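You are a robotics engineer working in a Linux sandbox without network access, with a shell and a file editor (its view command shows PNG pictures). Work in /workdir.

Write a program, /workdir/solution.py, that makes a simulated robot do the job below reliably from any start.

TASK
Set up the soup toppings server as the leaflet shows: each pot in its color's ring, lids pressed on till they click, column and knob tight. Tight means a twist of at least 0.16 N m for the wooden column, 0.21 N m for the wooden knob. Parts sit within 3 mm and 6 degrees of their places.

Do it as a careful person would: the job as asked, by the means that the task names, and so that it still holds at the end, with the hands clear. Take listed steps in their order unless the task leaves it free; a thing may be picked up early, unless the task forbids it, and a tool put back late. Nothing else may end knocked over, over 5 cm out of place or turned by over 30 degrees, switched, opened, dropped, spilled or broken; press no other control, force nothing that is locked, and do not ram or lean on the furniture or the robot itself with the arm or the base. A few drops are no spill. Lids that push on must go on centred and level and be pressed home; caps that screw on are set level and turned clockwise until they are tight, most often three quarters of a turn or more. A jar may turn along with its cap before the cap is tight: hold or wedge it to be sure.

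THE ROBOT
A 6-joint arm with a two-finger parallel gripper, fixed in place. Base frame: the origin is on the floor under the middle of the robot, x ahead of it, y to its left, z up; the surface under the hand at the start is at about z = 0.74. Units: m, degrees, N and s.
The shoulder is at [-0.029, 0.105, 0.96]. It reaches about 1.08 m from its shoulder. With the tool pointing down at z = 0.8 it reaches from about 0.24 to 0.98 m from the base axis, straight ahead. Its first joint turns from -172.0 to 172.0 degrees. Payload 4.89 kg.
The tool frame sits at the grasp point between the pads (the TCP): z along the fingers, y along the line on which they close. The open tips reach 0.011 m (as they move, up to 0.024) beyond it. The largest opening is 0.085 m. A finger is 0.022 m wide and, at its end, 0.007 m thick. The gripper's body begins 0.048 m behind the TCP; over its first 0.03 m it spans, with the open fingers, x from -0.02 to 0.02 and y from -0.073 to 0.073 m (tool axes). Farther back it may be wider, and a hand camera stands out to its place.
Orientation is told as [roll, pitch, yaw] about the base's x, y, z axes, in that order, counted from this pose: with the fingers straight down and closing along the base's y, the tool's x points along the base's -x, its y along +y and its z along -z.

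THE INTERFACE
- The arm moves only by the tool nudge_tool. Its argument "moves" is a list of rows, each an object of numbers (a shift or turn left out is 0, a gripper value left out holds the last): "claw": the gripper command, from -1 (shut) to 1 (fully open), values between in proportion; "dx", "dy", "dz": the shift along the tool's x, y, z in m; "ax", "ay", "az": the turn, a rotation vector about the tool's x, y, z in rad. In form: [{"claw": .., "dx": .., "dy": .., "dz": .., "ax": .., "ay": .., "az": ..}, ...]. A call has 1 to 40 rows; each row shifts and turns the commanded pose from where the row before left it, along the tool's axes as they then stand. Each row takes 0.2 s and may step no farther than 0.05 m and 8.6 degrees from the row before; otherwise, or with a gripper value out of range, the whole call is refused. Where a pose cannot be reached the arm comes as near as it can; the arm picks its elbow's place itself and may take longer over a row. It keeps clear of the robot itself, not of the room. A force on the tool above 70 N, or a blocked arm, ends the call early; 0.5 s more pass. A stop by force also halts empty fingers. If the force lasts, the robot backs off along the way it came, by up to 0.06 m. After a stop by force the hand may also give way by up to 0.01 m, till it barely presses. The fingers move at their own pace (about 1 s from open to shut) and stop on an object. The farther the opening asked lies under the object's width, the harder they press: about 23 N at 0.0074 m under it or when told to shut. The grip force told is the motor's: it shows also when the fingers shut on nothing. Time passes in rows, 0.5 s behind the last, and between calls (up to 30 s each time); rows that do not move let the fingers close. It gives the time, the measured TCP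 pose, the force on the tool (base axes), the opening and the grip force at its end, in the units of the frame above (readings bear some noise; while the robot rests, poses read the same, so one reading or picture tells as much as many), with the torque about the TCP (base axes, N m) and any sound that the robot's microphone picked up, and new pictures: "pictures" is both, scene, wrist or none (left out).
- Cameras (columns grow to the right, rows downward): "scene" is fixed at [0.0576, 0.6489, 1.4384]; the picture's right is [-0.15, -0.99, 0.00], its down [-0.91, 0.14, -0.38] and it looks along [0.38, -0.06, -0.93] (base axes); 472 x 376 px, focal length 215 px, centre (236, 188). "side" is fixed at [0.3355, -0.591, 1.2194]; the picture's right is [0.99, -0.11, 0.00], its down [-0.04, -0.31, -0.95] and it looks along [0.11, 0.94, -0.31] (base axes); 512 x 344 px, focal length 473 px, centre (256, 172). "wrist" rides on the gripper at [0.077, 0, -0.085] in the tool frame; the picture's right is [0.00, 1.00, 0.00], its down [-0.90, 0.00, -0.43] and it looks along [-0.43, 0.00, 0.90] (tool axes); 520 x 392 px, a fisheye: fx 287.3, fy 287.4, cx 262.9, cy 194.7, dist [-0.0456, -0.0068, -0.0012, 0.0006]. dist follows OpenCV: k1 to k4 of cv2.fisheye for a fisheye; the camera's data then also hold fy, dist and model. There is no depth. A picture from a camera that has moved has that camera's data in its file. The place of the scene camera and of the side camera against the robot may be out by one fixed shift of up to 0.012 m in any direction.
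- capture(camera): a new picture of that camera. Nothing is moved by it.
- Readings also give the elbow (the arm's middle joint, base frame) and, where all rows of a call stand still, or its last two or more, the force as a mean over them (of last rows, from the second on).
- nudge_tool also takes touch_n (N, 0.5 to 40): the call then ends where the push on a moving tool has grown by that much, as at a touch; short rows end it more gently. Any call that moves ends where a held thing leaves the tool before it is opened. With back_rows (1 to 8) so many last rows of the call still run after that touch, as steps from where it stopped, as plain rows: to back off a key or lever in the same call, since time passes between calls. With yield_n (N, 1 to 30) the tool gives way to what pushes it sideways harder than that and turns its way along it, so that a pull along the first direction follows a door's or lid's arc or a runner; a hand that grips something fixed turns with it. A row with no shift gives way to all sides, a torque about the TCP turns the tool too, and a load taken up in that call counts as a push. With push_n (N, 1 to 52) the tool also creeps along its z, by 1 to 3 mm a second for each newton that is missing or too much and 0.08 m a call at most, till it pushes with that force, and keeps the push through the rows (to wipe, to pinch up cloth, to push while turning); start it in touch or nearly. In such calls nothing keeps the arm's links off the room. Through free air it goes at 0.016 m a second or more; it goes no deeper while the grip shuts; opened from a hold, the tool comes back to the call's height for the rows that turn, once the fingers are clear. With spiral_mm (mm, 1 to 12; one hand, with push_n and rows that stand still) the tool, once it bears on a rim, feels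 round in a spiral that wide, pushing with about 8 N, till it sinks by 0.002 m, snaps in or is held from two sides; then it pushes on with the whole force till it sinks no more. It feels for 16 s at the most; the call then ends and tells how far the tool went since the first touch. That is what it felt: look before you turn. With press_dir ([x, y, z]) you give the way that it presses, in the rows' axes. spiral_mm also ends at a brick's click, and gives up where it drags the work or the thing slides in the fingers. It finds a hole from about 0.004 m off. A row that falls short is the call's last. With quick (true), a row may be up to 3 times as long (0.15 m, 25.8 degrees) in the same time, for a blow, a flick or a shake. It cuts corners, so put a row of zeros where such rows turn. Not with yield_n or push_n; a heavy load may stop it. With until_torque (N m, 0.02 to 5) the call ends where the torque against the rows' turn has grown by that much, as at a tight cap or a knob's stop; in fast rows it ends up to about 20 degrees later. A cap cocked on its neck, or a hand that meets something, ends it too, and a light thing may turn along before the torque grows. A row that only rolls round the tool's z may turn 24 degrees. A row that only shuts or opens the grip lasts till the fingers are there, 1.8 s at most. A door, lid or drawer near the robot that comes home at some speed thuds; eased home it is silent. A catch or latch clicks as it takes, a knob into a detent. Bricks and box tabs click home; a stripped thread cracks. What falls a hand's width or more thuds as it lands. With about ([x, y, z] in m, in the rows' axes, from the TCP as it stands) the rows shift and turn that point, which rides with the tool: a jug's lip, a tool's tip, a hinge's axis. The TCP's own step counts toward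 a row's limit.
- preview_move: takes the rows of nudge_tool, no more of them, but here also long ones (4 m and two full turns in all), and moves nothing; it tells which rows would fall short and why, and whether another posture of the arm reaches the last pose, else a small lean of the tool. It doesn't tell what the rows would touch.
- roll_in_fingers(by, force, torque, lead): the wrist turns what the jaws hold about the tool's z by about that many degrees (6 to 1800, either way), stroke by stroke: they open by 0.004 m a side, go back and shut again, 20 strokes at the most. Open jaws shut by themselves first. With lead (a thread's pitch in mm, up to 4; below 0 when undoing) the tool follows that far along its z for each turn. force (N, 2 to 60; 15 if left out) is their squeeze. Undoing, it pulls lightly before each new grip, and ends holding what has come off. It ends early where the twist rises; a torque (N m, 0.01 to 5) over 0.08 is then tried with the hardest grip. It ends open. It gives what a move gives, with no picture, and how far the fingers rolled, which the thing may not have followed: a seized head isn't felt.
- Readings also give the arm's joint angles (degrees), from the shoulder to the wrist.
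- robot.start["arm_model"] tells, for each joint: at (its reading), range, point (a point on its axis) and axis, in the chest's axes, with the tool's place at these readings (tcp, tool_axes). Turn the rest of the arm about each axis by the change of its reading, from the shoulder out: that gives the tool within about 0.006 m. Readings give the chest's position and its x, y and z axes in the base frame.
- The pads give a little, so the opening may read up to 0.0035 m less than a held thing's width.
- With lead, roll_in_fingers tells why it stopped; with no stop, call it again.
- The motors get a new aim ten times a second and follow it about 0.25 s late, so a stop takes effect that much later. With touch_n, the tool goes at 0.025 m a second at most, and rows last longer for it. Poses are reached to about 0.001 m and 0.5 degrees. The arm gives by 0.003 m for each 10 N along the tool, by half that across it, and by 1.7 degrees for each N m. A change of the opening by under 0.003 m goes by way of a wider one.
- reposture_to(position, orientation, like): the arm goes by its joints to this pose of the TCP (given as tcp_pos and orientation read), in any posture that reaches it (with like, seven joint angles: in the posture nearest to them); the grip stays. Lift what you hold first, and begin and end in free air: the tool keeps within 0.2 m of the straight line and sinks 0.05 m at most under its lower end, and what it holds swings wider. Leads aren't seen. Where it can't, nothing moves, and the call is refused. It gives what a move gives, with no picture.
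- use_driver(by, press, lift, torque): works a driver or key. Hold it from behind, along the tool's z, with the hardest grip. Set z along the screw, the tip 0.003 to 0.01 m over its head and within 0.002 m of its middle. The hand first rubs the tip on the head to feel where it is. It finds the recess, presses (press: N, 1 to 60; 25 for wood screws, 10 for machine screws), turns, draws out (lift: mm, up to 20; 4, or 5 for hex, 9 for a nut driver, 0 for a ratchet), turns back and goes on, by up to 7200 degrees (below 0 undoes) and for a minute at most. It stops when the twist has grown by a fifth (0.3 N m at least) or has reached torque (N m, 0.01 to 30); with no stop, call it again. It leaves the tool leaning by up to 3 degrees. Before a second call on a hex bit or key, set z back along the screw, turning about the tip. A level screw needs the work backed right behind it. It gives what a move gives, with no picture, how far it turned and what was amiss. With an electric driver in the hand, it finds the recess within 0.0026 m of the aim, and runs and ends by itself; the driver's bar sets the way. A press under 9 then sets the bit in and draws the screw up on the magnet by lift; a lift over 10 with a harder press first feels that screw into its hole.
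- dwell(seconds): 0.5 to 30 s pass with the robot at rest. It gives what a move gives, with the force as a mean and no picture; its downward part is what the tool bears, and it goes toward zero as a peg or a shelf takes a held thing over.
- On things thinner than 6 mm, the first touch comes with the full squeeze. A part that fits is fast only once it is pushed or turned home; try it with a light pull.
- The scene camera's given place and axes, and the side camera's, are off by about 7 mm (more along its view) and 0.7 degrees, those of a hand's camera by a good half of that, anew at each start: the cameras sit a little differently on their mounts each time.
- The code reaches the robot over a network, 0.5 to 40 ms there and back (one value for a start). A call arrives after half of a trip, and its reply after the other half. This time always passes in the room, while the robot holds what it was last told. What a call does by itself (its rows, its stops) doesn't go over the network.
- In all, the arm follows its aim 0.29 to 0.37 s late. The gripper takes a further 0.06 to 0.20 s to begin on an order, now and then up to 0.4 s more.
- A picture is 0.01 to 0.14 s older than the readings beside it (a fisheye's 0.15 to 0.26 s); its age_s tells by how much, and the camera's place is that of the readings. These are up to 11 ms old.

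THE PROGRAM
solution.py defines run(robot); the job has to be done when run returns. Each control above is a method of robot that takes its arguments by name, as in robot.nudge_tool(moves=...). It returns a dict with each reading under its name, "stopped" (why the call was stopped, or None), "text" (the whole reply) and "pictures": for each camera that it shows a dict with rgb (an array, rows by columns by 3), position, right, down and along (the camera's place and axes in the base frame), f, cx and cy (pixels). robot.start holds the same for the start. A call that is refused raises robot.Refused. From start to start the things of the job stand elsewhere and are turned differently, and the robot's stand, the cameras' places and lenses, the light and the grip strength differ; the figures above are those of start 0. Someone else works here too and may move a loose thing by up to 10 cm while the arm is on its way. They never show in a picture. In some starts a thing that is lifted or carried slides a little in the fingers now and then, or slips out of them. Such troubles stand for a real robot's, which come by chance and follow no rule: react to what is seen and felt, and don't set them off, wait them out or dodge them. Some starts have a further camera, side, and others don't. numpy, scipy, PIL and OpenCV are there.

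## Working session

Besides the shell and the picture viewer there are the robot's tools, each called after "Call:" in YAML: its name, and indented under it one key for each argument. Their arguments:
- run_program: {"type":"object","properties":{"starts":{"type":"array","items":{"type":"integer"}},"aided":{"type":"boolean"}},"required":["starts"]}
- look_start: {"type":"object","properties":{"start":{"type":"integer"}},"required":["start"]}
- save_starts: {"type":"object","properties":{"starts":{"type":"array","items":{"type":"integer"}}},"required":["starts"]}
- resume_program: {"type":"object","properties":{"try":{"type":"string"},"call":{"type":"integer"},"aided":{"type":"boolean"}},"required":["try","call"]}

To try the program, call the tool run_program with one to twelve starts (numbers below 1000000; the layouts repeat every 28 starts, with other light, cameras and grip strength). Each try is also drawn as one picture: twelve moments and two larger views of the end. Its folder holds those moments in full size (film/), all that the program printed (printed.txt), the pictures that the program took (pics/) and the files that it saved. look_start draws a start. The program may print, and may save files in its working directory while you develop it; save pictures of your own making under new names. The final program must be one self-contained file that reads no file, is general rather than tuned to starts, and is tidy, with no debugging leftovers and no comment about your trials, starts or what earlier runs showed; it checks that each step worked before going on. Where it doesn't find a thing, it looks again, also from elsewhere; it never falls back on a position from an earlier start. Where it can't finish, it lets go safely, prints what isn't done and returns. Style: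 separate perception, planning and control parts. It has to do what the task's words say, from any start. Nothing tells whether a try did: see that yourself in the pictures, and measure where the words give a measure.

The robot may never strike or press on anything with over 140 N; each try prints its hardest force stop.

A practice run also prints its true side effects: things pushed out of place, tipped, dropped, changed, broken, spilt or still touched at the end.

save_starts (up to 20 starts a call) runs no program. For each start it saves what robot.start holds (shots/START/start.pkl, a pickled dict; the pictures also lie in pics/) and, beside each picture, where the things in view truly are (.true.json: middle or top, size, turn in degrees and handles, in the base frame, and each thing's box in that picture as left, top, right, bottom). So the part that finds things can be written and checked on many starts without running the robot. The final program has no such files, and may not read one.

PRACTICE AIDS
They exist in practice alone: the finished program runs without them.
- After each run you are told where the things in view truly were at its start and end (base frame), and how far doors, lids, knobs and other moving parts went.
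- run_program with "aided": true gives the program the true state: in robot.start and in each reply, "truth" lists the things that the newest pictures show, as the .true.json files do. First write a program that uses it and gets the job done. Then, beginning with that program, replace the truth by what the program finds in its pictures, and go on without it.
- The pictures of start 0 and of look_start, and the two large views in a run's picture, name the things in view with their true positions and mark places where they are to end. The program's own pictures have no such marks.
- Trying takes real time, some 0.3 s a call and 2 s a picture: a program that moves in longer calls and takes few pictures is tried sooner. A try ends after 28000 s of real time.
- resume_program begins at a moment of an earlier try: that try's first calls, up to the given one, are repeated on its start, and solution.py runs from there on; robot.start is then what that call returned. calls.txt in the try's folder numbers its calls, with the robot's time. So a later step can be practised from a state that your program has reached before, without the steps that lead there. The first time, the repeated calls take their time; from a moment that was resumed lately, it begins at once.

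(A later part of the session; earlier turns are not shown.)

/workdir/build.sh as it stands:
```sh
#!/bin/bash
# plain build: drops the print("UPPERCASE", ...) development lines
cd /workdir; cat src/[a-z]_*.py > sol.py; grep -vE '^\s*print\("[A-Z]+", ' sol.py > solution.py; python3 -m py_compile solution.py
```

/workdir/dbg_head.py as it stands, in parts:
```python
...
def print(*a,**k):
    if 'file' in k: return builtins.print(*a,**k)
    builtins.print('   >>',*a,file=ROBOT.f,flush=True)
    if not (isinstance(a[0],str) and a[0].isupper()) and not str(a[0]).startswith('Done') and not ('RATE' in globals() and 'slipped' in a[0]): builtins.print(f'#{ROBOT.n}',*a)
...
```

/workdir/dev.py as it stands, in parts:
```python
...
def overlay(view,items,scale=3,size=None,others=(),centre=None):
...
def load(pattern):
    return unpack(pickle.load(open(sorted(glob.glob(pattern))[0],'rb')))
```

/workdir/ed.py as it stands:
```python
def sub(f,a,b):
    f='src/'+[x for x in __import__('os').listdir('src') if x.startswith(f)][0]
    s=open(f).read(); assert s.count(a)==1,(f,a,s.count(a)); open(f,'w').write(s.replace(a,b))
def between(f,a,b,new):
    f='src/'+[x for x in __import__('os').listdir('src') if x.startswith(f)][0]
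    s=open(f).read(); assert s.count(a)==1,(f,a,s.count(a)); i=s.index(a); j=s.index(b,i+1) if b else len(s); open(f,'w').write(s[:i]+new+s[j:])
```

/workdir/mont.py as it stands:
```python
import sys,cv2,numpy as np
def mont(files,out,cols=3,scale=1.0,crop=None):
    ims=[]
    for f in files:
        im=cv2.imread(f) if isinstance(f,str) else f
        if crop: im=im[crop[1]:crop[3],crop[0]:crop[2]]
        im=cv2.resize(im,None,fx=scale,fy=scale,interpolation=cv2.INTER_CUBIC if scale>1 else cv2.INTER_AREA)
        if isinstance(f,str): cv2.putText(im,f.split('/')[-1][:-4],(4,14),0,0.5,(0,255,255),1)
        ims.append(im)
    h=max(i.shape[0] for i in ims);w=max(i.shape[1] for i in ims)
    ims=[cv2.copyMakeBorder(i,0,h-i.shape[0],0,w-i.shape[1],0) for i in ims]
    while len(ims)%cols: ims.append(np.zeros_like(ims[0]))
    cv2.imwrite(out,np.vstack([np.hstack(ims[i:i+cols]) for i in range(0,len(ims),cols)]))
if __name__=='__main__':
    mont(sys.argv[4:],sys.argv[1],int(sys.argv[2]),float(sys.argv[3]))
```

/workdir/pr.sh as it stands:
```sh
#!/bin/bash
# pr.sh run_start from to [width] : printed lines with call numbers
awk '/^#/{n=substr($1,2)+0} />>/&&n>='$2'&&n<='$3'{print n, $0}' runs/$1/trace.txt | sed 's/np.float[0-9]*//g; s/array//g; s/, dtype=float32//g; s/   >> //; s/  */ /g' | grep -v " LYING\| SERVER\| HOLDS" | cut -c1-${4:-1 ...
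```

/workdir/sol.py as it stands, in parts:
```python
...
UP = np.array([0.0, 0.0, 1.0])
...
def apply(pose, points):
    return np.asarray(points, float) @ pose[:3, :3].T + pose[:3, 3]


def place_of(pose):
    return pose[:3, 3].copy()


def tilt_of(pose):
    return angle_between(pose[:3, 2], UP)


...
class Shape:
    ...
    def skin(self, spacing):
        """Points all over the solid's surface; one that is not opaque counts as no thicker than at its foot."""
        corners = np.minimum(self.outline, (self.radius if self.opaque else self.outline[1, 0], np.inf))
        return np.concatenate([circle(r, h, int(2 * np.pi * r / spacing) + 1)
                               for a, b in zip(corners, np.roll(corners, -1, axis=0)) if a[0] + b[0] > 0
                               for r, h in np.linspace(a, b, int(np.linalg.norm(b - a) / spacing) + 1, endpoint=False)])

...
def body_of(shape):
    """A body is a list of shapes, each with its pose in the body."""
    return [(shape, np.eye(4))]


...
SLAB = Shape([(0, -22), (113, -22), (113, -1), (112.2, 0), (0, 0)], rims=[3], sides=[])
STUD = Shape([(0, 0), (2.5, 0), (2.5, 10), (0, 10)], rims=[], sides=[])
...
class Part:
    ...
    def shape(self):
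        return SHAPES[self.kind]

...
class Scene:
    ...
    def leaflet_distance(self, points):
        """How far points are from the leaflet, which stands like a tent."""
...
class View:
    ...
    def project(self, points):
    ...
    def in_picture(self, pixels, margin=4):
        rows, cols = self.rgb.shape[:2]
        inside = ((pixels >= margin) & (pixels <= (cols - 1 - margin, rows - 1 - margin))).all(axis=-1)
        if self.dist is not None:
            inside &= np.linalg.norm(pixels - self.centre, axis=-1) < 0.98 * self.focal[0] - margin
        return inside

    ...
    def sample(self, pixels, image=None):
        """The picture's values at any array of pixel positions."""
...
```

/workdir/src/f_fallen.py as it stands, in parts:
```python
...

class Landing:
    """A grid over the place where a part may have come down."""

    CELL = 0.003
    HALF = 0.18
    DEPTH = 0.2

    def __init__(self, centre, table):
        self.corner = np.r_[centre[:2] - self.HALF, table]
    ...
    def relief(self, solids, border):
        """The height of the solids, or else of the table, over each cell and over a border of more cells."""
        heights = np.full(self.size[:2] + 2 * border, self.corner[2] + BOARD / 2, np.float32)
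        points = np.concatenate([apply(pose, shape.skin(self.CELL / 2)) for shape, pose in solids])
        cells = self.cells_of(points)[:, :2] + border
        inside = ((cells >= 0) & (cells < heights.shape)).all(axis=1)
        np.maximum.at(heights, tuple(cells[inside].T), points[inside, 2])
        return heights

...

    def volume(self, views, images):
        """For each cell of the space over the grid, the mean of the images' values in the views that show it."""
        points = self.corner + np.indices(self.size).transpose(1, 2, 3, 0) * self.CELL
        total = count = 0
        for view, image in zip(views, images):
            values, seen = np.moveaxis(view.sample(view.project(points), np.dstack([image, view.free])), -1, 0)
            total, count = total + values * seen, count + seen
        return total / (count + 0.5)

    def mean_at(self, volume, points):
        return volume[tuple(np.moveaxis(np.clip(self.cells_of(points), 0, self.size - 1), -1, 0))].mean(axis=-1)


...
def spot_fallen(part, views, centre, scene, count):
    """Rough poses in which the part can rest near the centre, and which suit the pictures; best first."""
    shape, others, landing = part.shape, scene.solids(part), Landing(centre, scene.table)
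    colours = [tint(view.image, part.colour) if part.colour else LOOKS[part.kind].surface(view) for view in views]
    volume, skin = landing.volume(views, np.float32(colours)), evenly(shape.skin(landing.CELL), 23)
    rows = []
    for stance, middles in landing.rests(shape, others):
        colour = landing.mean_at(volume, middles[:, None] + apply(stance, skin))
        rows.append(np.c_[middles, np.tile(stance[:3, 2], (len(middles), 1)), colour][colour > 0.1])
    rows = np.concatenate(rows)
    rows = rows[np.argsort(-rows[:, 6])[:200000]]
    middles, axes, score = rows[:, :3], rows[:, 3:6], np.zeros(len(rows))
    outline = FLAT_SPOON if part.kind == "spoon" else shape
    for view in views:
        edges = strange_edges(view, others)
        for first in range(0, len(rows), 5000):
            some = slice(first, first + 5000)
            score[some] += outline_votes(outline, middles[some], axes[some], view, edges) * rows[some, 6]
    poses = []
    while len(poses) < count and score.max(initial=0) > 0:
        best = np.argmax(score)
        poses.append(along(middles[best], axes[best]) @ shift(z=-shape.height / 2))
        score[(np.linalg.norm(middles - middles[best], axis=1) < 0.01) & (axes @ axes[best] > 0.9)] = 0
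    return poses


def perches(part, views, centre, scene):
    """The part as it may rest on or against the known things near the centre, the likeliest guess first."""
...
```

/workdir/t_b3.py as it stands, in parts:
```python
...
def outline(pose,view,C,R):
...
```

Call:
run_program:
  starts: [55,56,57,58,59,60,61,62]

```text
start 55: the program ran to its end; ended at 1208 s after 726 calls; force stops 0; side effects: none; picture: runs/034_start55/film.png
truly, at the start (base frame, m): marble server middle [0.491, 0.444, 0.765], turned -50.0 degrees; cheese pot middle [0.3, 0.631, 0.772], turned -150.0 degrees; chives pot middle [0.072, 0.554, 0.764], turned -123.0 degrees; bacon pot middle [0.195, 0.709, 0.772], turned -41.0 degrees; croutons pot middle [0.221, 0.418, 0.764], turned 0.0 degrees; carrot pot middle [0.119, 0.617, 0.77], turned 16.0 degrees; onion pot middle [0.412, 0.831, 0.764], turned -152.0 degrees; topping spoon middle [0.29, 0.792, 0.806], turned -45.0 degrees; topping spoon middle [0.35, 0.732, 0.806], turned -45.0 degrees; topping spoon middle [0.41, 0.672, 0.806], turned -45.0 degrees; cracker dish middle [0.731, 0.383, 0.759], turned 31.0 degrees; pot lid middle [0.509, 0.129, 0.746], turned 104.0 degrees; pot lid middle [0.91, 0.431, 0.746], turned -159.0 degrees; pot lid middle [0.642, 0.175, 0.754], turned 100.0 degrees; pot lid middle [0.408, 0.205, 0.746], turned -47.0 degrees; pot lid middle [0.595, 0.278, 0.754], turned -81.0 degrees
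truly, at the end (base frame, m): marble server middle [0.491, 0.444, 0.765], turned -50.0 degrees; cheese pot middle [0.537, 0.388, 0.786], turned -51.0 degrees; chives pot middle [0.563, 0.457, 0.786], turned -50.0 degrees; bacon pot middle [0.516, 0.512, 0.786], turned -47.0 degrees; croutons pot middle [0.444, 0.501, 0.786], turned -51.0 degrees; carrot pot middle [0.419, 0.431, 0.786], turned -49.0 degrees; onion pot middle [0.465, 0.375, 0.786], turned -50.0 degrees; topping spoon middle [0.398, 0.477, 0.82], turned -48.0 degrees; topping spoon middle [0.508, 0.347, 0.82], turned -48.0 degrees; topping spoon middle [0.566, 0.506, 0.82], turned -50.0 degrees; cracker dish middle [0.49, 0.443, 0.878], turned 42.0 degrees; pot lid middle [0.563, 0.457, 0.808], turned 123.0 degrees; pot lid middle [0.465, 0.375, 0.808], turned -169.0 degrees; pot lid middle [0.537, 0.388, 0.808], turned 101.0 degrees; pot lid middle [0.419, 0.431, 0.808], turned 24.0 degrees; pot lid middle [0.516, 0.512, 0.808], turned -52.0 degrees
#425 The column took a twist of 0.38 N m.
#557 The knob took a twist of 0.34 N m.
calls 726 pics 112 cpu 80 wall 714 mem 436

start 56: the program ran to its end; ended at 1199 s after 672 calls; force stops 0; side effects: none; picture: runs/034_start56/film.png
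truly, at the start (base frame, m): marble server middle [0.419, 0.557, 0.765], turned 41.0 degrees; cheese pot middle [0.172, 0.669, 0.772], turned 142.0 degrees; chives pot middle [0.105, 0.827, 0.77], turned 116.0 degrees; bacon pot middle [0.272, 0.447, 0.764], turned 160.0 degrees; croutons pot middle [0.012, 0.594, 0.764], turned 95.0 degrees; carrot pot middle [0.237, 0.988, 0.764], turned 36.0 degrees; onion pot middle [0.079, 0.538, 0.764], turned -89.0 degrees; topping spoon middle [0.219, 0.863, 0.806], turned -45.0 degrees; topping spoon middle [0.279, 0.803, 0.806], turned -45.0 degrees; topping spoon middle [0.339, 0.743, 0.806], turned -45.0 degrees; cracker dish middle [0.652, 0.441, 0.759], turned 150.0 degrees; pot lid middle [0.378, 0.265, 0.746], turned 154.0 degrees; pot lid middle [0.352, 0.376, 0.746], turned -63.0 degrees; pot lid middle [0.561, 0.219, 0.754], turned -119.0 degrees; pot lid middle [0.522, 0.356, 0.754], turned 50.0 degrees; pot lid middle [0.792, 0.363, 0.751], turned 43.0 degrees
truly, at the end (base frame, m): marble server middle [0.419, 0.556, 0.765], turned 41.0 degrees; cheese pot middle [0.475, 0.605, 0.786], turned 41.0 degrees; chives pot middle [0.405, 0.629, 0.786], turned 40.0 degrees; bacon pot middle [0.351, 0.58, 0.786], turned 41.0 degrees; croutons pot middle [0.364, 0.509, 0.786], turned 43.0 degrees; carrot pot middle [0.431, 0.485, 0.786], turned 42.0 degrees; onion pot middle [0.487, 0.532, 0.786], turned 42.0 degrees; topping spoon middle [0.515, 0.575, 0.82], turned 42.0 degrees; topping spoon middle [0.386, 0.463, 0.82], turned 42.0 degrees; topping spoon middle [0.356, 0.631, 0.82], turned 41.0 degrees; cracker dish middle [0.419, 0.556, 0.878], turned 163.0 degrees; pot lid middle [0.351, 0.58, 0.808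], turned 145.0 degrees; pot lid middle [0.487, 0.532, 0.808], turned -71.0 degrees; pot lid middle [0.475, 0.605, 0.808], turned -89.0 degrees; pot lid middle [0.431, 0.485, 0.808], turned 61.0 degrees; pot lid middle [0.364, 0.509, 0.808], turned 104.0 degrees
#83 The yellow pot is not where it was; looking for it.
#441 The column took a twist of 0.26 N m.
#565 The knob took a twist of 0.35 N m.
calls 672 pics 121 cpu 88 wall 699 mem 439

start 57: the program ran to its end; ended at 1116 s after 612 calls; force stops 0; side effects: none; picture: runs/034_start57/film.png
truly, at the start (base frame, m): marble server middle [0.514, 0.511, 0.765], turned 132.0 degrees; cheese pot middle [0.228, 0.617, 0.772], turned -15.0 degrees; chives pot middle [0.313, 0.648, 0.772], turned -111.0 degrees; bacon pot middle [0.271, 0.493, 0.772], turned -96.0 degrees; croutons pot middle [0.197, 0.743, 0.772], turned -118.0 degrees; carrot pot middle [0.091, 0.497, 0.764], turned -139.0 degrees; onion pot middle [0.41, 0.874, 0.764], turned 163.0 degrees; topping spoon middle [0.29, 0.792, 0.806], turned -45.0 degrees; topping spoon middle [0.35, 0.732, 0.806], turned -45.0 degrees; topping spoon middle [0.41, 0.672, 0.806], turned -45.0 degrees; cracker dish middle [0.395, 0.257, 0.751], turned 29.0 degrees; pot lid middle [0.294, 0.32, 0.746], turned -156.0 degrees; pot lid middle [0.663, 0.263, 0.754], turned 160.0 degrees; pot lid middle [0.721, 0.131, 0.754], turned -60.0 degrees; pot lid middle [0.482, 0.162, 0.746], turned 6.0 degrees; pot lid middle [0.625, 0.01, 0.746], turned -21.0 degrees
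truly, at the end (base frame, m): marble server middle [0.514, 0.511, 0.765], turned 132.0 degrees; cheese pot middle [0.464, 0.565, 0.786], turned 133.0 degrees; chives pot middle [0.443, 0.496, 0.786], turned 131.0 degrees; bacon pot middle [0.492, 0.441, 0.786], turned 132.0 degrees; croutons pot middle [0.564, 0.456, 0.786], turned 132.0 degrees; carrot pot middle [0.586, 0.526, 0.786], turned 134.0 degrees; onion pot middle [0.536, 0.579, 0.786], turned 132.0 degrees; topping spoon middle [0.608, 0.48, 0.82], turned 133.0 degrees; topping spoon middle [0.493, 0.607, 0.82], turned 133.0 degrees; topping spoon middle [0.441, 0.445, 0.82], turned 132.0 degrees; cracker dish middle [0.515, 0.511, 0.878], turned 42.0 degrees; pot lid middle [0.492, 0.441, 0.808], turned -164.0 degrees; pot lid middle [0.564, 0.456, 0.808], turned -178.0 degrees; pot lid middle [0.586, 0.526, 0.808], turned -27.0 degrees; pot lid middle [0.464, 0.565, 0.808], turned 38.0 degrees; pot lid middle [0.443, 0.496, 0.808], turned 33.0 degrees
#410 The column took a twist of 0.26 N m.
#514 The knob took a twist of 0.34 N m.
calls 612 pics 112 cpu 79 wall 639 mem 438

start 58: the program ran to its end; ended at 1194 s after 684 calls; force stops 0; side effects: none; picture: runs/034_start58/film.png
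truly, at the start (base frame, m): marble server middle [0.509, 0.487, 0.765], turned -144.0 degrees; cheese pot middle [0.169, 0.859, 0.764], turned 53.0 degrees; chives pot middle [0.121, 0.465, 0.764], turned 111.0 degrees; bacon pot middle [0.26, 0.711, 0.772], turned -72.0 degrees; croutons pot middle [0.088, 0.734, 0.764], turned 75.0 degrees; carrot pot middle [0.27, 0.334, 0.764], turned -73.0 degrees; onion pot middle [0.297, 0.58, 0.772], turned 19.0 degrees; topping spoon middle [0.29, 0.792, 0.806], turned -45.0 degrees; topping spoon middle [0.35, 0.732, 0.806], turned -45.0 degrees; topping spoon middle [0.41, 0.672, 0.806], turned -45.0 degrees; cracker dish middle [0.355, 0.253, 0.751], turned 21.0 degrees; pot lid middle [0.662, 0.211, 0.754], turned 143.0 degrees; pot lid middle [0.894, 0.38, 0.746], turned 99.0 degrees; pot lid middle [0.842, 0.11, 0.746], turned 153.0 degrees; pot lid middle [0.606, 0.116, 0.751], turned -165.0 degrees; pot lid middle [0.638, -0.001, 0.746], turned 106.0 degrees
truly, at the end (base frame, m): marble server middle [0.508, 0.487, 0.765], turned -144.0 degrees; cheese pot middle [0.449, 0.443, 0.786], turned -143.0 degrees; chives pot middle [0.516, 0.414, 0.786], turned -142.0 degrees; bacon pot middle [0.575, 0.456, 0.786], turned -143.0 degrees; croutons pot middle [0.568, 0.53, 0.786], turned -144.0 degrees; carrot pot middle [0.502, 0.56, 0.786], turned -146.0 degrees; onion pot middle [0.442, 0.517, 0.786], turned -145.0 degrees; topping spoon middle [0.549, 0.577, 0.82], turned -143.0 degrees; topping spoon middle [0.41, 0.477, 0.82], turned -144.0 degrees; topping spoon middle [0.565, 0.406, 0.82], turned -144.0 degrees; cracker dish middle [0.508, 0.486, 0.878], turned 43.0 degrees; pot lid middle [0.516,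 0.414, 0.808], turned 150.0 degrees; pot lid middle [0.568, 0.53, 0.808], turned 74.0 degrees; pot lid middle [0.449, 0.443, 0.808], turned -159.0 degrees; pot lid middle [0.442, 0.517, 0.808], turned -129.0 degrees; pot lid middle [0.502, 0.56, 0.808], turned -179.0 degrees
#262 The lid is not where it was; looking for it.
#441 The column took a twist of 0.26 N m.
#580 The knob took a twist of 0.34 N m.
calls 684 pics 134 cpu 103 wall 722 mem 579

start 59: the program ran to its end; ended at 1226 s after 687 calls; force stops 0; side effects: none; picture: runs/034_start59/film.png
truly, at the start (base frame, m): marble server middle [0.396, 0.366, 0.765], turned -145.0 degrees; cheese pot middle [0.242, 0.61, 0.772], turned 116.0 degrees; chives pot middle [0.425, 0.915, 0.764], turned -5.0 degrees; bacon pot middle [0.194, 0.887, 0.764], turned -125.0 degrees; croutons pot middle [0.104, 0.772, 0.764], turned -126.0 degrees; carrot pot middle [0.455, 0.578, 0.764], turned -55.0 degrees; onion pot middle [0.229, 0.453, 0.764], turned -164.0 degrees; topping spoon middle [0.29, 0.792, 0.806], turned -45.0 degrees; topping spoon middle [0.35, 0.732, 0.806], turned -45.0 degrees; topping spoon middle [0.41, 0.672, 0.806], turned -45.0 degrees; cracker dish middle [0.588, 0.532, 0.751], turned -56.0 degrees; pot lid middle [0.561, 0.27, 0.754], turned -91.0 degrees; pot lid middle [0.468, 0.13, 0.746], turned -90.0 degrees; pot lid middle [0.785, 0.188, 0.754], turned -116.0 degrees; pot lid middle [0.755, 0.379, 0.753], turned -111.0 degrees; pot lid middle [0.703, 0.092, 0.754], turned 147.0 degrees
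truly, at the end (base frame, m): marble server middle [0.396, 0.366, 0.765], turned -144.0 degrees; cheese pot middle [0.336, 0.324, 0.786], turned -143.0 degrees; chives pot middle [0.403, 0.294, 0.786], turned -145.0 degrees; bacon pot middle [0.462, 0.336, 0.786], turned -145.0 degrees; croutons pot middle [0.454, 0.408, 0.786], turned -144.0 degrees; carrot pot middle [0.389, 0.439, 0.786], turned -144.0 degrees; onion pot middle [0.33, 0.396, 0.786], turned -144.0 degrees; topping spoon middle [0.436, 0.455, 0.82], turned -144.0 degrees; topping spoon middle [0.298, 0.356, 0.82], turned -144.0 degrees; topping spoon middle [0.453, 0.287, 0.82], turned -144.0 degrees; cracker dish middle [0.395, 0.366, 0.878], turned -74.0 degrees; pot lid middle [0.454, 0.408, 0.808], turned -64.0 degrees; pot lid middle [0.403, 0.294, 0.808], turned -65.0 degrees; pot lid middle [0.33, 0.396, 0.808], turned -80.0 degrees; pot lid middle [0.336, 0.324, 0.808], turned -60.0 degrees; pot lid middle [0.389, 0.439, 0.808], turned -167.0 degrees
#83 The blue pot slipped out of the fingers; looking for it.
#456 The column took a twist of 0.27 N m.
#572 The knob took a twist of 0.34 N m.
calls 687 pics 127 cpu 88 wall 718 mem 438

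start 60: the program ran to its end; ended at 1466 s after 859 calls; force stops 0; side effects: none; picture: runs/034_start60/film.png
truly, at the start (base frame, m): marble server middle [0.46, 0.441, 0.765], turned 146.0 degrees; cheese pot middle [0.145, 0.369, 0.764], turned 2.0 degrees; chives pot middle [0.124, 0.578, 0.772], turned 47.0 degrees; bacon pot middle [-0.039, 0.546, 0.764], turned 58.0 degrees; croutons pot middle [0.416, 0.767, 0.764], turned 95.0 degrees; carrot pot middle [0.126, 0.811, 0.764], turned 24.0 degrees; onion pot middle [0.28, 0.241, 0.764], turned -96.0 degrees; topping spoon middle [0.255, 0.757, 0.806], turned -45.0 degrees; topping spoon middle [0.315, 0.696, 0.806], turned -45.0 degrees; topping spoon middle [0.375, 0.636, 0.806], turned -45.0 degrees; cracker dish middle [0.61, 0.186, 0.759], turned -88.0 degrees; pot lid middle [0.397, 0.222, 0.746], turned 123.0 degrees; pot lid middle [0.501, -0.01, 0.746], turned -93.0 degrees; pot lid middle [0.857, 0.147, 0.746], turned 149.0 degrees; pot lid middle [0.428, 0.129, 0.746], turned -150.0 degrees; pot lid middle [0.67, 0.009, 0.75], turned 57.0 degrees
truly, at the end (base frame, m): marble server middle [0.46, 0.441, 0.765], turned 146.0 degrees; cheese pot middle [0.4, 0.482, 0.786], turned 147.0 degrees; chives pot middle [0.395, 0.409, 0.786], turned 147.0 degrees; bacon pot middle [0.456, 0.368, 0.786], turned 146.0 degrees; croutons pot middle [0.52, 0.4, 0.786], turned 147.0 degrees; carrot pot middle [0.526, 0.472, 0.786], turned 144.0 degrees; onion pot middle [0.466, 0.513, 0.786], turned 146.0 degrees; topping spoon middle [0.417, 0.529, 0.82], turned 146.0 degrees; topping spoon middle [0.558, 0.432, 0.82], turned 147.0 degrees; topping spoon middle [0.405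, 0.359, 0.82], turned 146.0 degrees; cracker dish middle [0.461, 0.441, 0.878], turned -71.0 degrees; pot lid middle [0.52, 0.4, 0.808], turned 128.0 degrees; pot lid middle [0.456, 0.368, 0.808], turned -46.0 degrees; pot lid middle [0.466, 0.513, 0.808], turned -128.0 degrees; pot lid middle [0.395, 0.409, 0.808], turned -123.0 degrees; pot lid middle [0.526, 0.472, 0.808], turned 100.0 degrees
#101 The green pot slipped out of the fingers; looking for it.
#194 The yellow pot slipped out of the fingers; looking for it.
#488 The column took a twist of 0.28 N m.
#606 The knob took a twist of 0.35 N m.
calls 859 pics 140 cpu 93 wall 812 mem 438

start 61: the program ran to its end; ended at 1233 s after 718 calls; force stops 0; side effects: none; picture: runs/034_start61/film.png
truly, at the start (base frame, m): marble server middle [0.508, 0.477, 0.765], turned 128.0 degrees; cheese pot middle [0.354, 0.333, 0.764], turned -68.0 degrees; chives pot middle [0.234, 0.907, 0.764], turned -2.0 degrees; bacon pot middle [0.329, 0.614, 0.772], turned 56.0 degrees; croutons pot middle [0.028, 0.593, 0.764], turned 142.0 degrees; carrot pot middle [0.174, 0.815, 0.764], turned -157.0 degrees; onion pot middle [0.118, 0.754, 0.764], turned -53.0 degrees; topping spoon middle [0.29, 0.792, 0.806], turned -45.0 degrees; topping spoon middle [0.35, 0.732, 0.806], turned -45.0 degrees; topping spoon middle [0.41, 0.672, 0.806], turned -45.0 degrees; cracker dish middle [0.697, 0.35, 0.759], turned -45.0 degrees; pot lid middle [0.451, 0.216, 0.746], turned -17.0 degrees; pot lid middle [0.801, 0.092, 0.746], turned -47.0 degrees; pot lid middle [0.894, 0.169, 0.746], turned 10.0 degrees; pot lid middle [0.568, 0.245, 0.754], turned -127.0 degrees; pot lid middle [0.521, 0.122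, 0.746], turned 15.0 degrees
truly, at the end (base frame, m): marble server middle [0.507, 0.477, 0.765], turned 128.0 degrees; cheese pot middle [0.461, 0.535, 0.786], turned 128.0 degrees; chives pot middle [0.434, 0.467, 0.786], turned 127.0 degrees; bacon pot middle [0.479, 0.409, 0.786], turned 127.0 degrees; croutons pot middle [0.552, 0.42, 0.786], turned 129.0 degrees; carrot pot middle [0.579, 0.487, 0.786], turned 129.0 degrees; onion pot middle [0.535, 0.544, 0.786], turned 129.0 degrees; topping spoon middle [0.598, 0.44, 0.82], turned 126.0 degrees; topping spoon middle [0.494, 0.574, 0.82], turned 128.0 degrees; topping spoon middle [0.43, 0.417, 0.82], turned 128.0 degrees; cracker dish middle [0.508, 0.477, 0.878], turned -27.0 degrees; pot lid middle [0.434, 0.467, 0.808], turned 11.0 degrees; pot lid middle [0.552, 0.42, 0.808], turned -19.0 degrees; pot lid middle [0.479, 0.409, 0.808], turned 59.0 degrees; pot lid middle [0.579, 0.487, 0.808], turned -109.0 degrees; pot lid middle [0.461, 0.535, 0.808], turned 63.0 degrees
#387 The column took a twist of 0.34 N m.
#507 The knob took a twist of 0.36 N m.
calls 718 pics 113 cpu 81 wall 700 mem 437

start 62: the program ran to its end; ended at 1307 s after 796 calls; force stops 0; side effects: none; picture: runs/034_start62/film.png
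truly, at the start (base frame, m): marble server middle [0.466, 0.591, 0.765], turned -129.0 degrees; cheese pot middle [0.233, 0.649, 0.772], turned -62.0 degrees; chives pot middle [0.215, 0.516, 0.764], turned -96.0 degrees; bacon pot middle [0.097, 0.736, 0.772], turned -81.0 degrees; croutons pot middle [0.338, 0.734, 0.772], turned 82.0 degrees; carrot pot middle [0.375, 0.907, 0.764], turned 15.0 degrees; onion pot middle [0.163, 0.989, 0.764], turned 134.0 degrees; topping spoon middle [0.255, 0.898, 0.806], turned -45.0 degrees; topping spoon middle [0.315, 0.838, 0.806], turned -45.0 degrees; topping spoon middle [0.375, 0.778, 0.806], turned -45.0 degrees; cracker dish middle [0.635, 0.486, 0.759], turned -139.0 degrees; pot lid middle [0.406, 0.373, 0.746], turned -62.0 degrees; pot lid middle [0.681, 0.124, 0.746], turned 145.0 degrees; pot lid middle [0.622, 0.266, 0.754], turned -64.0 degrees; pot lid middle [0.468, 0.265, 0.746], turned -35.0 degrees; pot lid middle [0.301, 0.405, 0.746], turned 114.0 degrees
truly, at the end (base frame, m): marble server middle [0.466, 0.591, 0.765], turned -130.0 degrees; cheese pot middle [0.419, 0.536, 0.786], turned -128.0 degrees; chives pot middle [0.491, 0.523, 0.786], turned -127.0 degrees; bacon pot middle [0.537, 0.58, 0.786], turned -129.0 degrees; croutons pot middle [0.512, 0.647, 0.786], turned -130.0 degrees; carrot pot middle [0.441, 0.66, 0.786], turned -129.0 degrees; onion pot middle [0.395, 0.604, 0.786], turned -132.0 degrees; topping spoon middle [0.374, 0.557, 0.82], turned -129.0 degrees; topping spoon middle [0.482, 0.688, 0.82], turned -126.0 degrees; topping spoon middle [0.542, 0.528, 0.82], turned -129.0 degrees; cracker dish middle [0.466, 0.592, 0.878], turned -133.0 degrees; pot lid middle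 [0.419, 0.536, 0.808], turned -43.0 degrees; pot lid middle [0.395, 0.604, 0.808], turned -165.0 degrees; pot lid middle [0.537, 0.58, 0.808], turned -44.0 degrees; pot lid middle [0.491, 0.523, 0.808], turned 26.0 degrees; pot lid middle [0.441, 0.66, 0.808], turned 124.0 degrees
#419 The column took a twist of 0.26 N m.
#545 The knob took a twist of 0.35 N m.
calls 796 pics 119 cpu 82 wall 764 mem 438
```

```bash
cd /workdir; ls runs/034_start55/film; cat /tmp/f.py; grep -c "out of reach" runs/034_*/calls.txt; grep -c snap runs/034_*/trace.txt
```

```text
00_0s.png
01_37s.png
02_94s.png
03_142s.png
04_204s.png
05_287s.png
06_397s.png
07_546s.png
08_754s.png
09_885s.png
10_1033s.png
11_1208s.png
import re,glob
for f in sorted(glob.glob('runs/*/trace.txt')):
    t0=0
    for l in open(f):
        m=re.match(r'#(\d+) t([\d.]+) (?:W\d+ )?(\S+) r(\d+)',l)
        if not m: continue
        t=float(m[2]); r=int(m[4])
        if t-t0<0.2*r and 'stopped' not in l and r>2: print(f[5:-10],l[:150].strip(),round(t-t0,1))
        t0=t
runs/034_start55/calls.txt:0
runs/034_start56/calls.txt:0
runs/034_start57/calls.txt:0
runs/034_start58/calls.txt:0
runs/034_start59/calls.txt:0
runs/034_start60/calls.txt:0
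runs/034_start61/calls.txt:0
runs/034_start62/calls.txt:0
runs/034_start55/trace.txt:6
runs/034_start56/trace.txt:6
runs/034_start57/trace.txt:6
runs/034_start58/trace.txt:6
runs/034_start59/trace.txt:6
runs/034_start60/trace.txt:6
runs/034_start61/trace.txt:6
runs/034_start62/trace.txt:6
```

```bash
cd /workdir; python3 /tmp/f.py | grep ^034; cat > ends.py <<'E'
import cv2,sys,glob,numpy as np
fs=sorted(glob.glob(f'runs/{sys.argv[1]}_*/film.png'))
im=cv2.imread(fs[0]); print(im.shape)
E
python3 ends.py 034
```

```text
(1000, 1280, 3)
```

View /workdir/runs/034_start60/film.png

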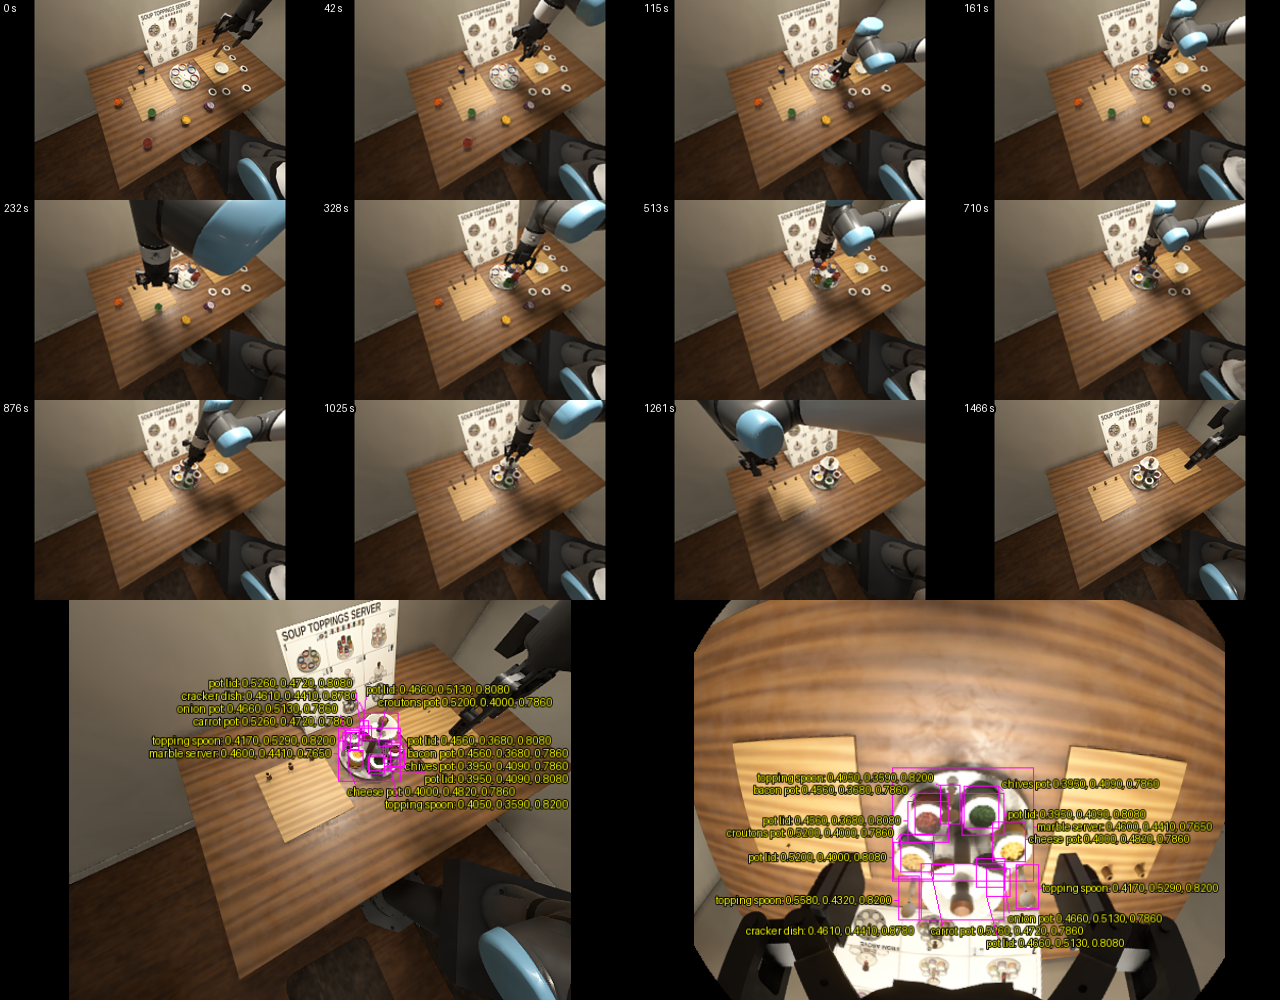

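```bash
cd /workdir; for d in runs/*/; do if ! grep -q "RATE" $d/solution.py 2>/dev/null; then grep -h "slipped out\|not where it was" $d/printed.txt 2>/dev/null | sed -E "s/^#[0-9]+ //; s/The (yellow|green|red|blue|orange|purple) /The /; s/;.*//"; fi; done | sort | uniq -c; ./pr.sh 031_start14 520 580 170 | grep -v "PERCH " | head -30
```

```text
      7 The column slipped out of the fingers
      5 The dish is not where it was
      4 The dish slipped out of the fingers
      1 The hand could not be taken clear: the part slipped out of the fingers.
      3 The knob slipped out of the fingers
      4 The lid is not where it was
      7 The lid slipped out of the fingers
      9 The pot is not where it was
     13 The pot slipped out of the fingers
      4 The spoon is not where it was
     10 The spoon slipped out of the fingers
520 EXAMINE knob [0.6001 0.4427 0.7403] [-0.5 -0.2 -0. ] t0 m0.70
520 GRIP knob seat cost 0.4 pitch 0 open 0.042 turn 160
526 Dropped knob 12/20 r=0.06
526 The knob slipped out of the fingers; looking for it.
540 WHERE knob []
540 PERCHES knob []
552 WHERE knob []
552 PERCHES knob ['[0.524 0.52 0.827] t147 m0.32']
558 EXAMINE knob [0.5226 0.5074 0.8464] NONE
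579 WHERE knob []
579 Gave up: the knob is not to be seen
580 Done: stack.
580 GRIP spoon seat cost 2.8 pitch 0 open 0.032 turn 50
```

```bash
cd /workdir; cat pc.py; ./pr.sh 031_start14 540 556 170 | grep "PERCH " | head -24; cat > t_d3.py <<'E'
from dev import *
views,scene,idx,centre,tr=load('runs/031_start14/d0552_where_knob.pkl')
c=place_of(scene.server)+0.04*UP
ims=[overlay(v,[(body_of(STUD),scene.server),(body_of(SLAB),scene.server)],2,450,centre=c) for v in views]
cv2.imwrite('v/v1.png',np.vstack([np.hstack(ims[:3]),np.hstack(ims[3:6])]))
print(place_of(scene.server))
E
./build.sh; python3 - < t_d3.py
```

```text
"""pc.py run_start call call ... : montage of the pictures taken at these calls"""
import sys,cv2,glob,os,re
from mont import mont
def pics(run):
    fs=sorted(glob.glob(f'runs/{run}/pics/*wrist.png'),key=lambda f:int(os.path.basename(f).split('_')[0]))
    calls=[int(l[1:].split()[0]) for l in open(f'runs/{run}/trace.txt') if l.startswith('#') and ' PIC' in l]
    return dict(zip(calls[::-1],fs[::-1]))
if __name__=='__main__':
    m=pics(sys.argv[1]); ims=[]
    for c in map(int,sys.argv[2:]):
        k=min(m,key=lambda x:abs(x-c)); im=cv2.imread(m[k]); cv2.putText(im,str(k),(5,20),0,0.6,(0,255,255),2); ims.append(im)
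    mont(ims,'v/v1.png',3)
540 PERCH [0.611 0.654 0.769] 160 [0.606 0.651 0.777] 154 0.41 False
540 PERCH [0.521 0.513 0.828] 180 [0.52 0.511 0.827] 156 0.29 True
540 PERCH [0.611 0.654 0.769] 160 [0.613 0.648 0.779] 34 0.35 False
540 PERCH [0.602 0.654 0.769] 20 [0.613 0.653 0.76 ] 25 0.39 False
540 PERCH [0.521 0.513 0.829] 20 [0.522 0.52 0.815] 33 0.31 False
540 PERCH [0.518 0.516 0.829] 150 [0.524 0.513 0.822] 38 0.22 True
540 PERCH [0.623 0.645 0.769] 20 [0.621 0.644 0.768] 10 0.28 False
540 PERCH [0.617 0.654 0.769] 20 [0.614 0.648 0.779] 34 0.35 False
540 PERCH [0.599 0.654 0.769] 160 [0.613 0.653 0.76 ] 25 0.38 False
540 PERCH [0.524 0.51 0.829] 150 [0.52 0.516 0.821] 42 0.23 True
540 PERCH [0.623 0.654 0.769] 160 [0.617 0.653 0.777] 154 0.44 False
540 PERCH [0.611 0.654 0.769] 160 [0.607 0.656 0.785] 5 0.39 False
552 PERCH [0.597 0.677 0.769] 20 [0.59 0.674 0.785] 163 0.42 False
552 PERCH [0.606 0.68 0.769] 160 [0.597 0.672 0.782] 141 0.39 False
552 PERCH [0.6 0.683 0.769] 20 [0.595 0.679 0.787] 167 0.44 False
552 PERCH [0.522 0.512 0.829] 160 [0.524 0.52 0.827] 147 0.32 True
552 PERCH [0.594 0.677 0.769] 160 [0.59 0.672 0.785] 158 0.43 False
552 PERCH [0.615 0.662 0.769] 160 [0.621 0.657 0.776] 39 0.38 False
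552 PERCH [0.588 0.68 0.769] 20 [0.59 0.674 0.763] 22 0.34 False
552 PERCH [0.609 0.656 0.769] 160 [0.611 0.652 0.762] 19 0.37 False
552 PERCH [0.603 0.656 0.769] 20 [0.609 0.653 0.763] 19 0.36 False
552 PERCH [0.615 0.659 0.769] 160 [0.619 0.658 0.774] 154 0.4 False
552 PERCH [0.594 0.665 0.769] 20 [0.59 0.674 0.764] 29 0.36 False
552 PERCH [0.615 0.668 0.769] 160 [0.614 0.662 0.781] 154 0.38 False
[0.4529 0.5055 0.7623]
```

View /workdir/v/v1.png

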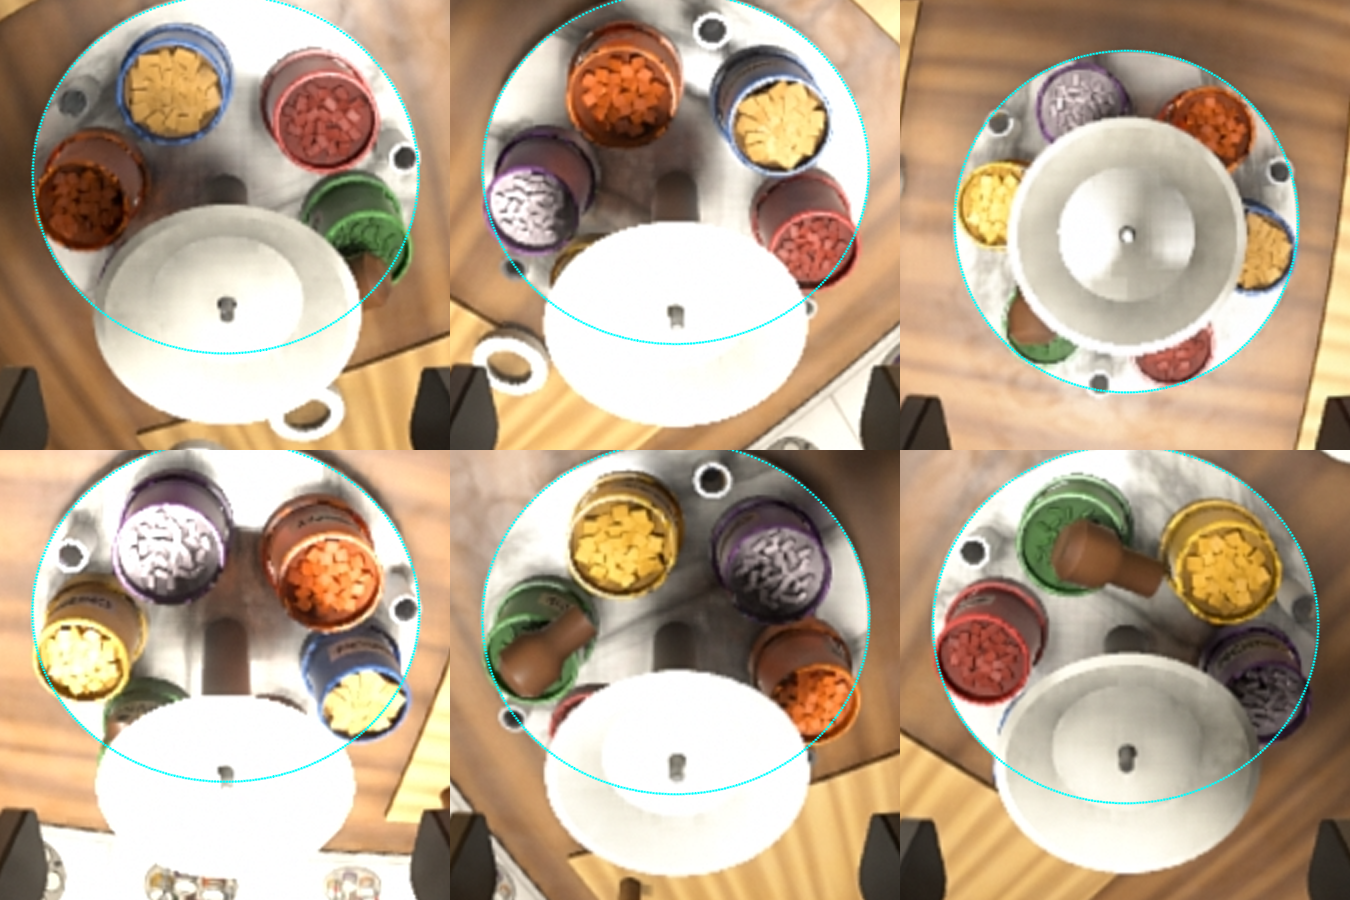

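```bash
cd /workdir; rm -rf src_bak34; cp -r src src_bak34; python3 - <<'E'
from ed import *
between('f_','    def volume(self','    def mean_at','''    def volume(self, views, images, solids):
        """For each cell of the space over the grid, the mean of the images' values in the views that show it."""
        points = self.corner + np.indices(self.size).transpose(1, 2, 3, 0) * self.CELL
        total = count = 0
        for view, image in zip(views, images):
            layers = np.dstack([image, view.free, depth_of(solids, view)])
            values, seen, depth = np.moveaxis(view.sample(view.project(points), layers), -1, 0)
            seen = seen * (np.linalg.norm(points - view.eye, axis=-1) < depth + 0.01)
            total, count = total + values * seen, count + seen
        return total / (count + 0.5)

''')
sub('f_','''class Landing:''','''def surface_of(solids):
    return np.concatenate([apply(pose, shape.skin(0.0015)) for shape, pose in solids])


def depth_of(solids, view):
    """How far the solids are from the camera at each pixel; 1 m where there is none."""
    points, depth = surface_of(solids), np.ones(view.rgb.shape[:2], np.float32)
    points = points[view.in_picture(view.project(points))]
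    columns, rows = np.round(view.project(points)).astype(int).T
    np.minimum.at(depth, (rows, columns), np.linalg.norm(points - view.eye, axis=1))
    return minimum_filter(depth, 3)


class Landing:''')
sub('f_',"points = np.concatenate([apply(pose, shape.skin(self.CELL / 2)) for shape, pose in solids])","points = surface_of(solids)")
sub('f_',"landing.volume(views, np.float32(colours))","landing.volume(views, np.float32(colours), others)")
sub('f_',"""    rows = np.concatenate(rows)
""","""    rows = np.concatenate(rows)
    rows = rows[scene.leaflet_distance(rows[:, :3]) > shape.outline[1, 0]]
""")
E
./build.sh; cat > t_d4.py <<'E'
from dev import *
import sys,time
for f in ['031_start14/d0552_where_knob','031_start14/d0540_where_knob']:
    views,scene,idx,centre,tr=load(f'runs/{f}.pkl'); part=scene.parts[idx]; t=time.time()
    g=perches(part,views,np.r_[centre,0],scene)
    print(f,[(np.round(p.middle,3),round(tilt_of(p.pose)),round(p.match,2)) for p in g],time.time()-t)
E
python3 - < t_d4.py; ls runs/031_start14/*where_spoon* runs/031_start7/*where_spoon*; ls t_*.py | xargs grep -l perches
```

```text
PERCH [0.522 0.512 0.829] 160 [0.524 0.52  0.827] 147 0.32 True
PERCH [0.522 0.515 0.829] 160 [0.524 0.514 0.83 ] 165 0.26 True
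PERCH [0.525 0.515 0.829] 160 [0.517 0.507 0.817] 46 0.36 True
PERCH [0.525 0.512 0.829] 20 [0.53  0.513 0.823] 161 0.26 True
PERCH [0.474 0.575 0.829] 160 [0.479 0.58  0.813] 28 0.3 False
PERCH [0.6   0.65  0.769] 20 [0.61  0.652 0.762] 18 0.37 False
PERCH [0.582 0.668 0.769] 20 [0.59  0.674 0.764] 25 0.36 False
PERCH [0.522 0.515 0.829] 140 [0.523 0.514 0.83 ] 161 0.26 True
PERCH [0.519 0.506 0.819] 90 [0.517 0.504 0.822] 109 0.23 True
PERCH [0.462 0.581 0.832] 20 [0.462 0.574 0.832] 163 0.29 True
PERCH [0.48  0.575 0.825] 120 [0.476 0.576 0.822] 145 0.32 True
PERCH [0.528 0.515 0.827] 130 [0.519 0.52  0.817] 68 0.23 True
031_start14/d0552_where_knob [(array([0.517, 0.507, 0.817]), 46, np.float64(0.36)), (array([0.476, 0.576, 0.822]), 145, np.float64(0.32))] 8.807492733001709
PERCH [0.521 0.513 0.828] 180 [0.519 0.511 0.827] 157 0.3 True
PERCH [0.521 0.513 0.829] 20 [0.523 0.519 0.815] 31 0.32 False
PERCH [0.518 0.516 0.829] 150 [0.524 0.513 0.823] 38 0.22 True
PERCH [0.524 0.51  0.829] 150 [0.52  0.516 0.821] 42 0.23 True
PERCH [0.599 0.651 0.769] 20 [0.617 0.655 0.753] 22 0.36 False
PERCH [0.518 0.522 0.819] 90 [0.515 0.52  0.827] 113 0.26 True
PERCH [0.518 0.501 0.82 ] 80 [0.517 0.505 0.821] 71 0.5 True
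PERCH [0.524 0.516 0.829] 150 [0.526 0.514 0.831] 152 0.25 True
PERCH [0.524 0.513 0.829] 20 [0.523 0.514 0.824] 151 0.28 True
PERCH [0.602 0.645 0.769] 20 [0.606 0.651 0.776] 151 0.4 False
PERCH [0.521 0.513 0.829] 30 [0.522 0.516 0.827] 150 0.25 True
PERCH [0.53  0.522 0.826] 60 [0.524 0.519 0.815] 31 0.32 False
031_start14/d0540_where_knob [(array([0.517, 0.505, 0.821]), 71, np.float64(0.5))] 9.233631372451782
runs/031_start14/d0604_where_spoon.pkl
runs/031_start14/d0616_where_spoon.pkl
runs/031_start14/d0669_where_spoon.pkl
runs/031_start14/d0706_where_spoon.pkl
runs/031_start14/d0745_where_spoon.pkl
runs/031_start14/d0769_where_spoon.pkl
runs/031_start14/d0794_where_spoon.pkl
runs/031_start14/d0847_where_spoon.pkl
runs/031_start14/d0878_where_spoon.pkl
runs/031_start14/d0909_where_spoon.pkl
runs/031_start14/d0974_where_spoon.pkl
runs/031_start14/d1016_where_spoon.pkl
runs/031_start7/d0727_where_spoon.pkl
runs/031_start7/d0748_where_spoon.pkl
runs/031_start7/d0795_where_spoon.pkl
runs/031_start7/d0845_where_spoon.pkl
runs/031_start7/d0943_where_spoon.pkl
t_d4.py
t_f1.py
```

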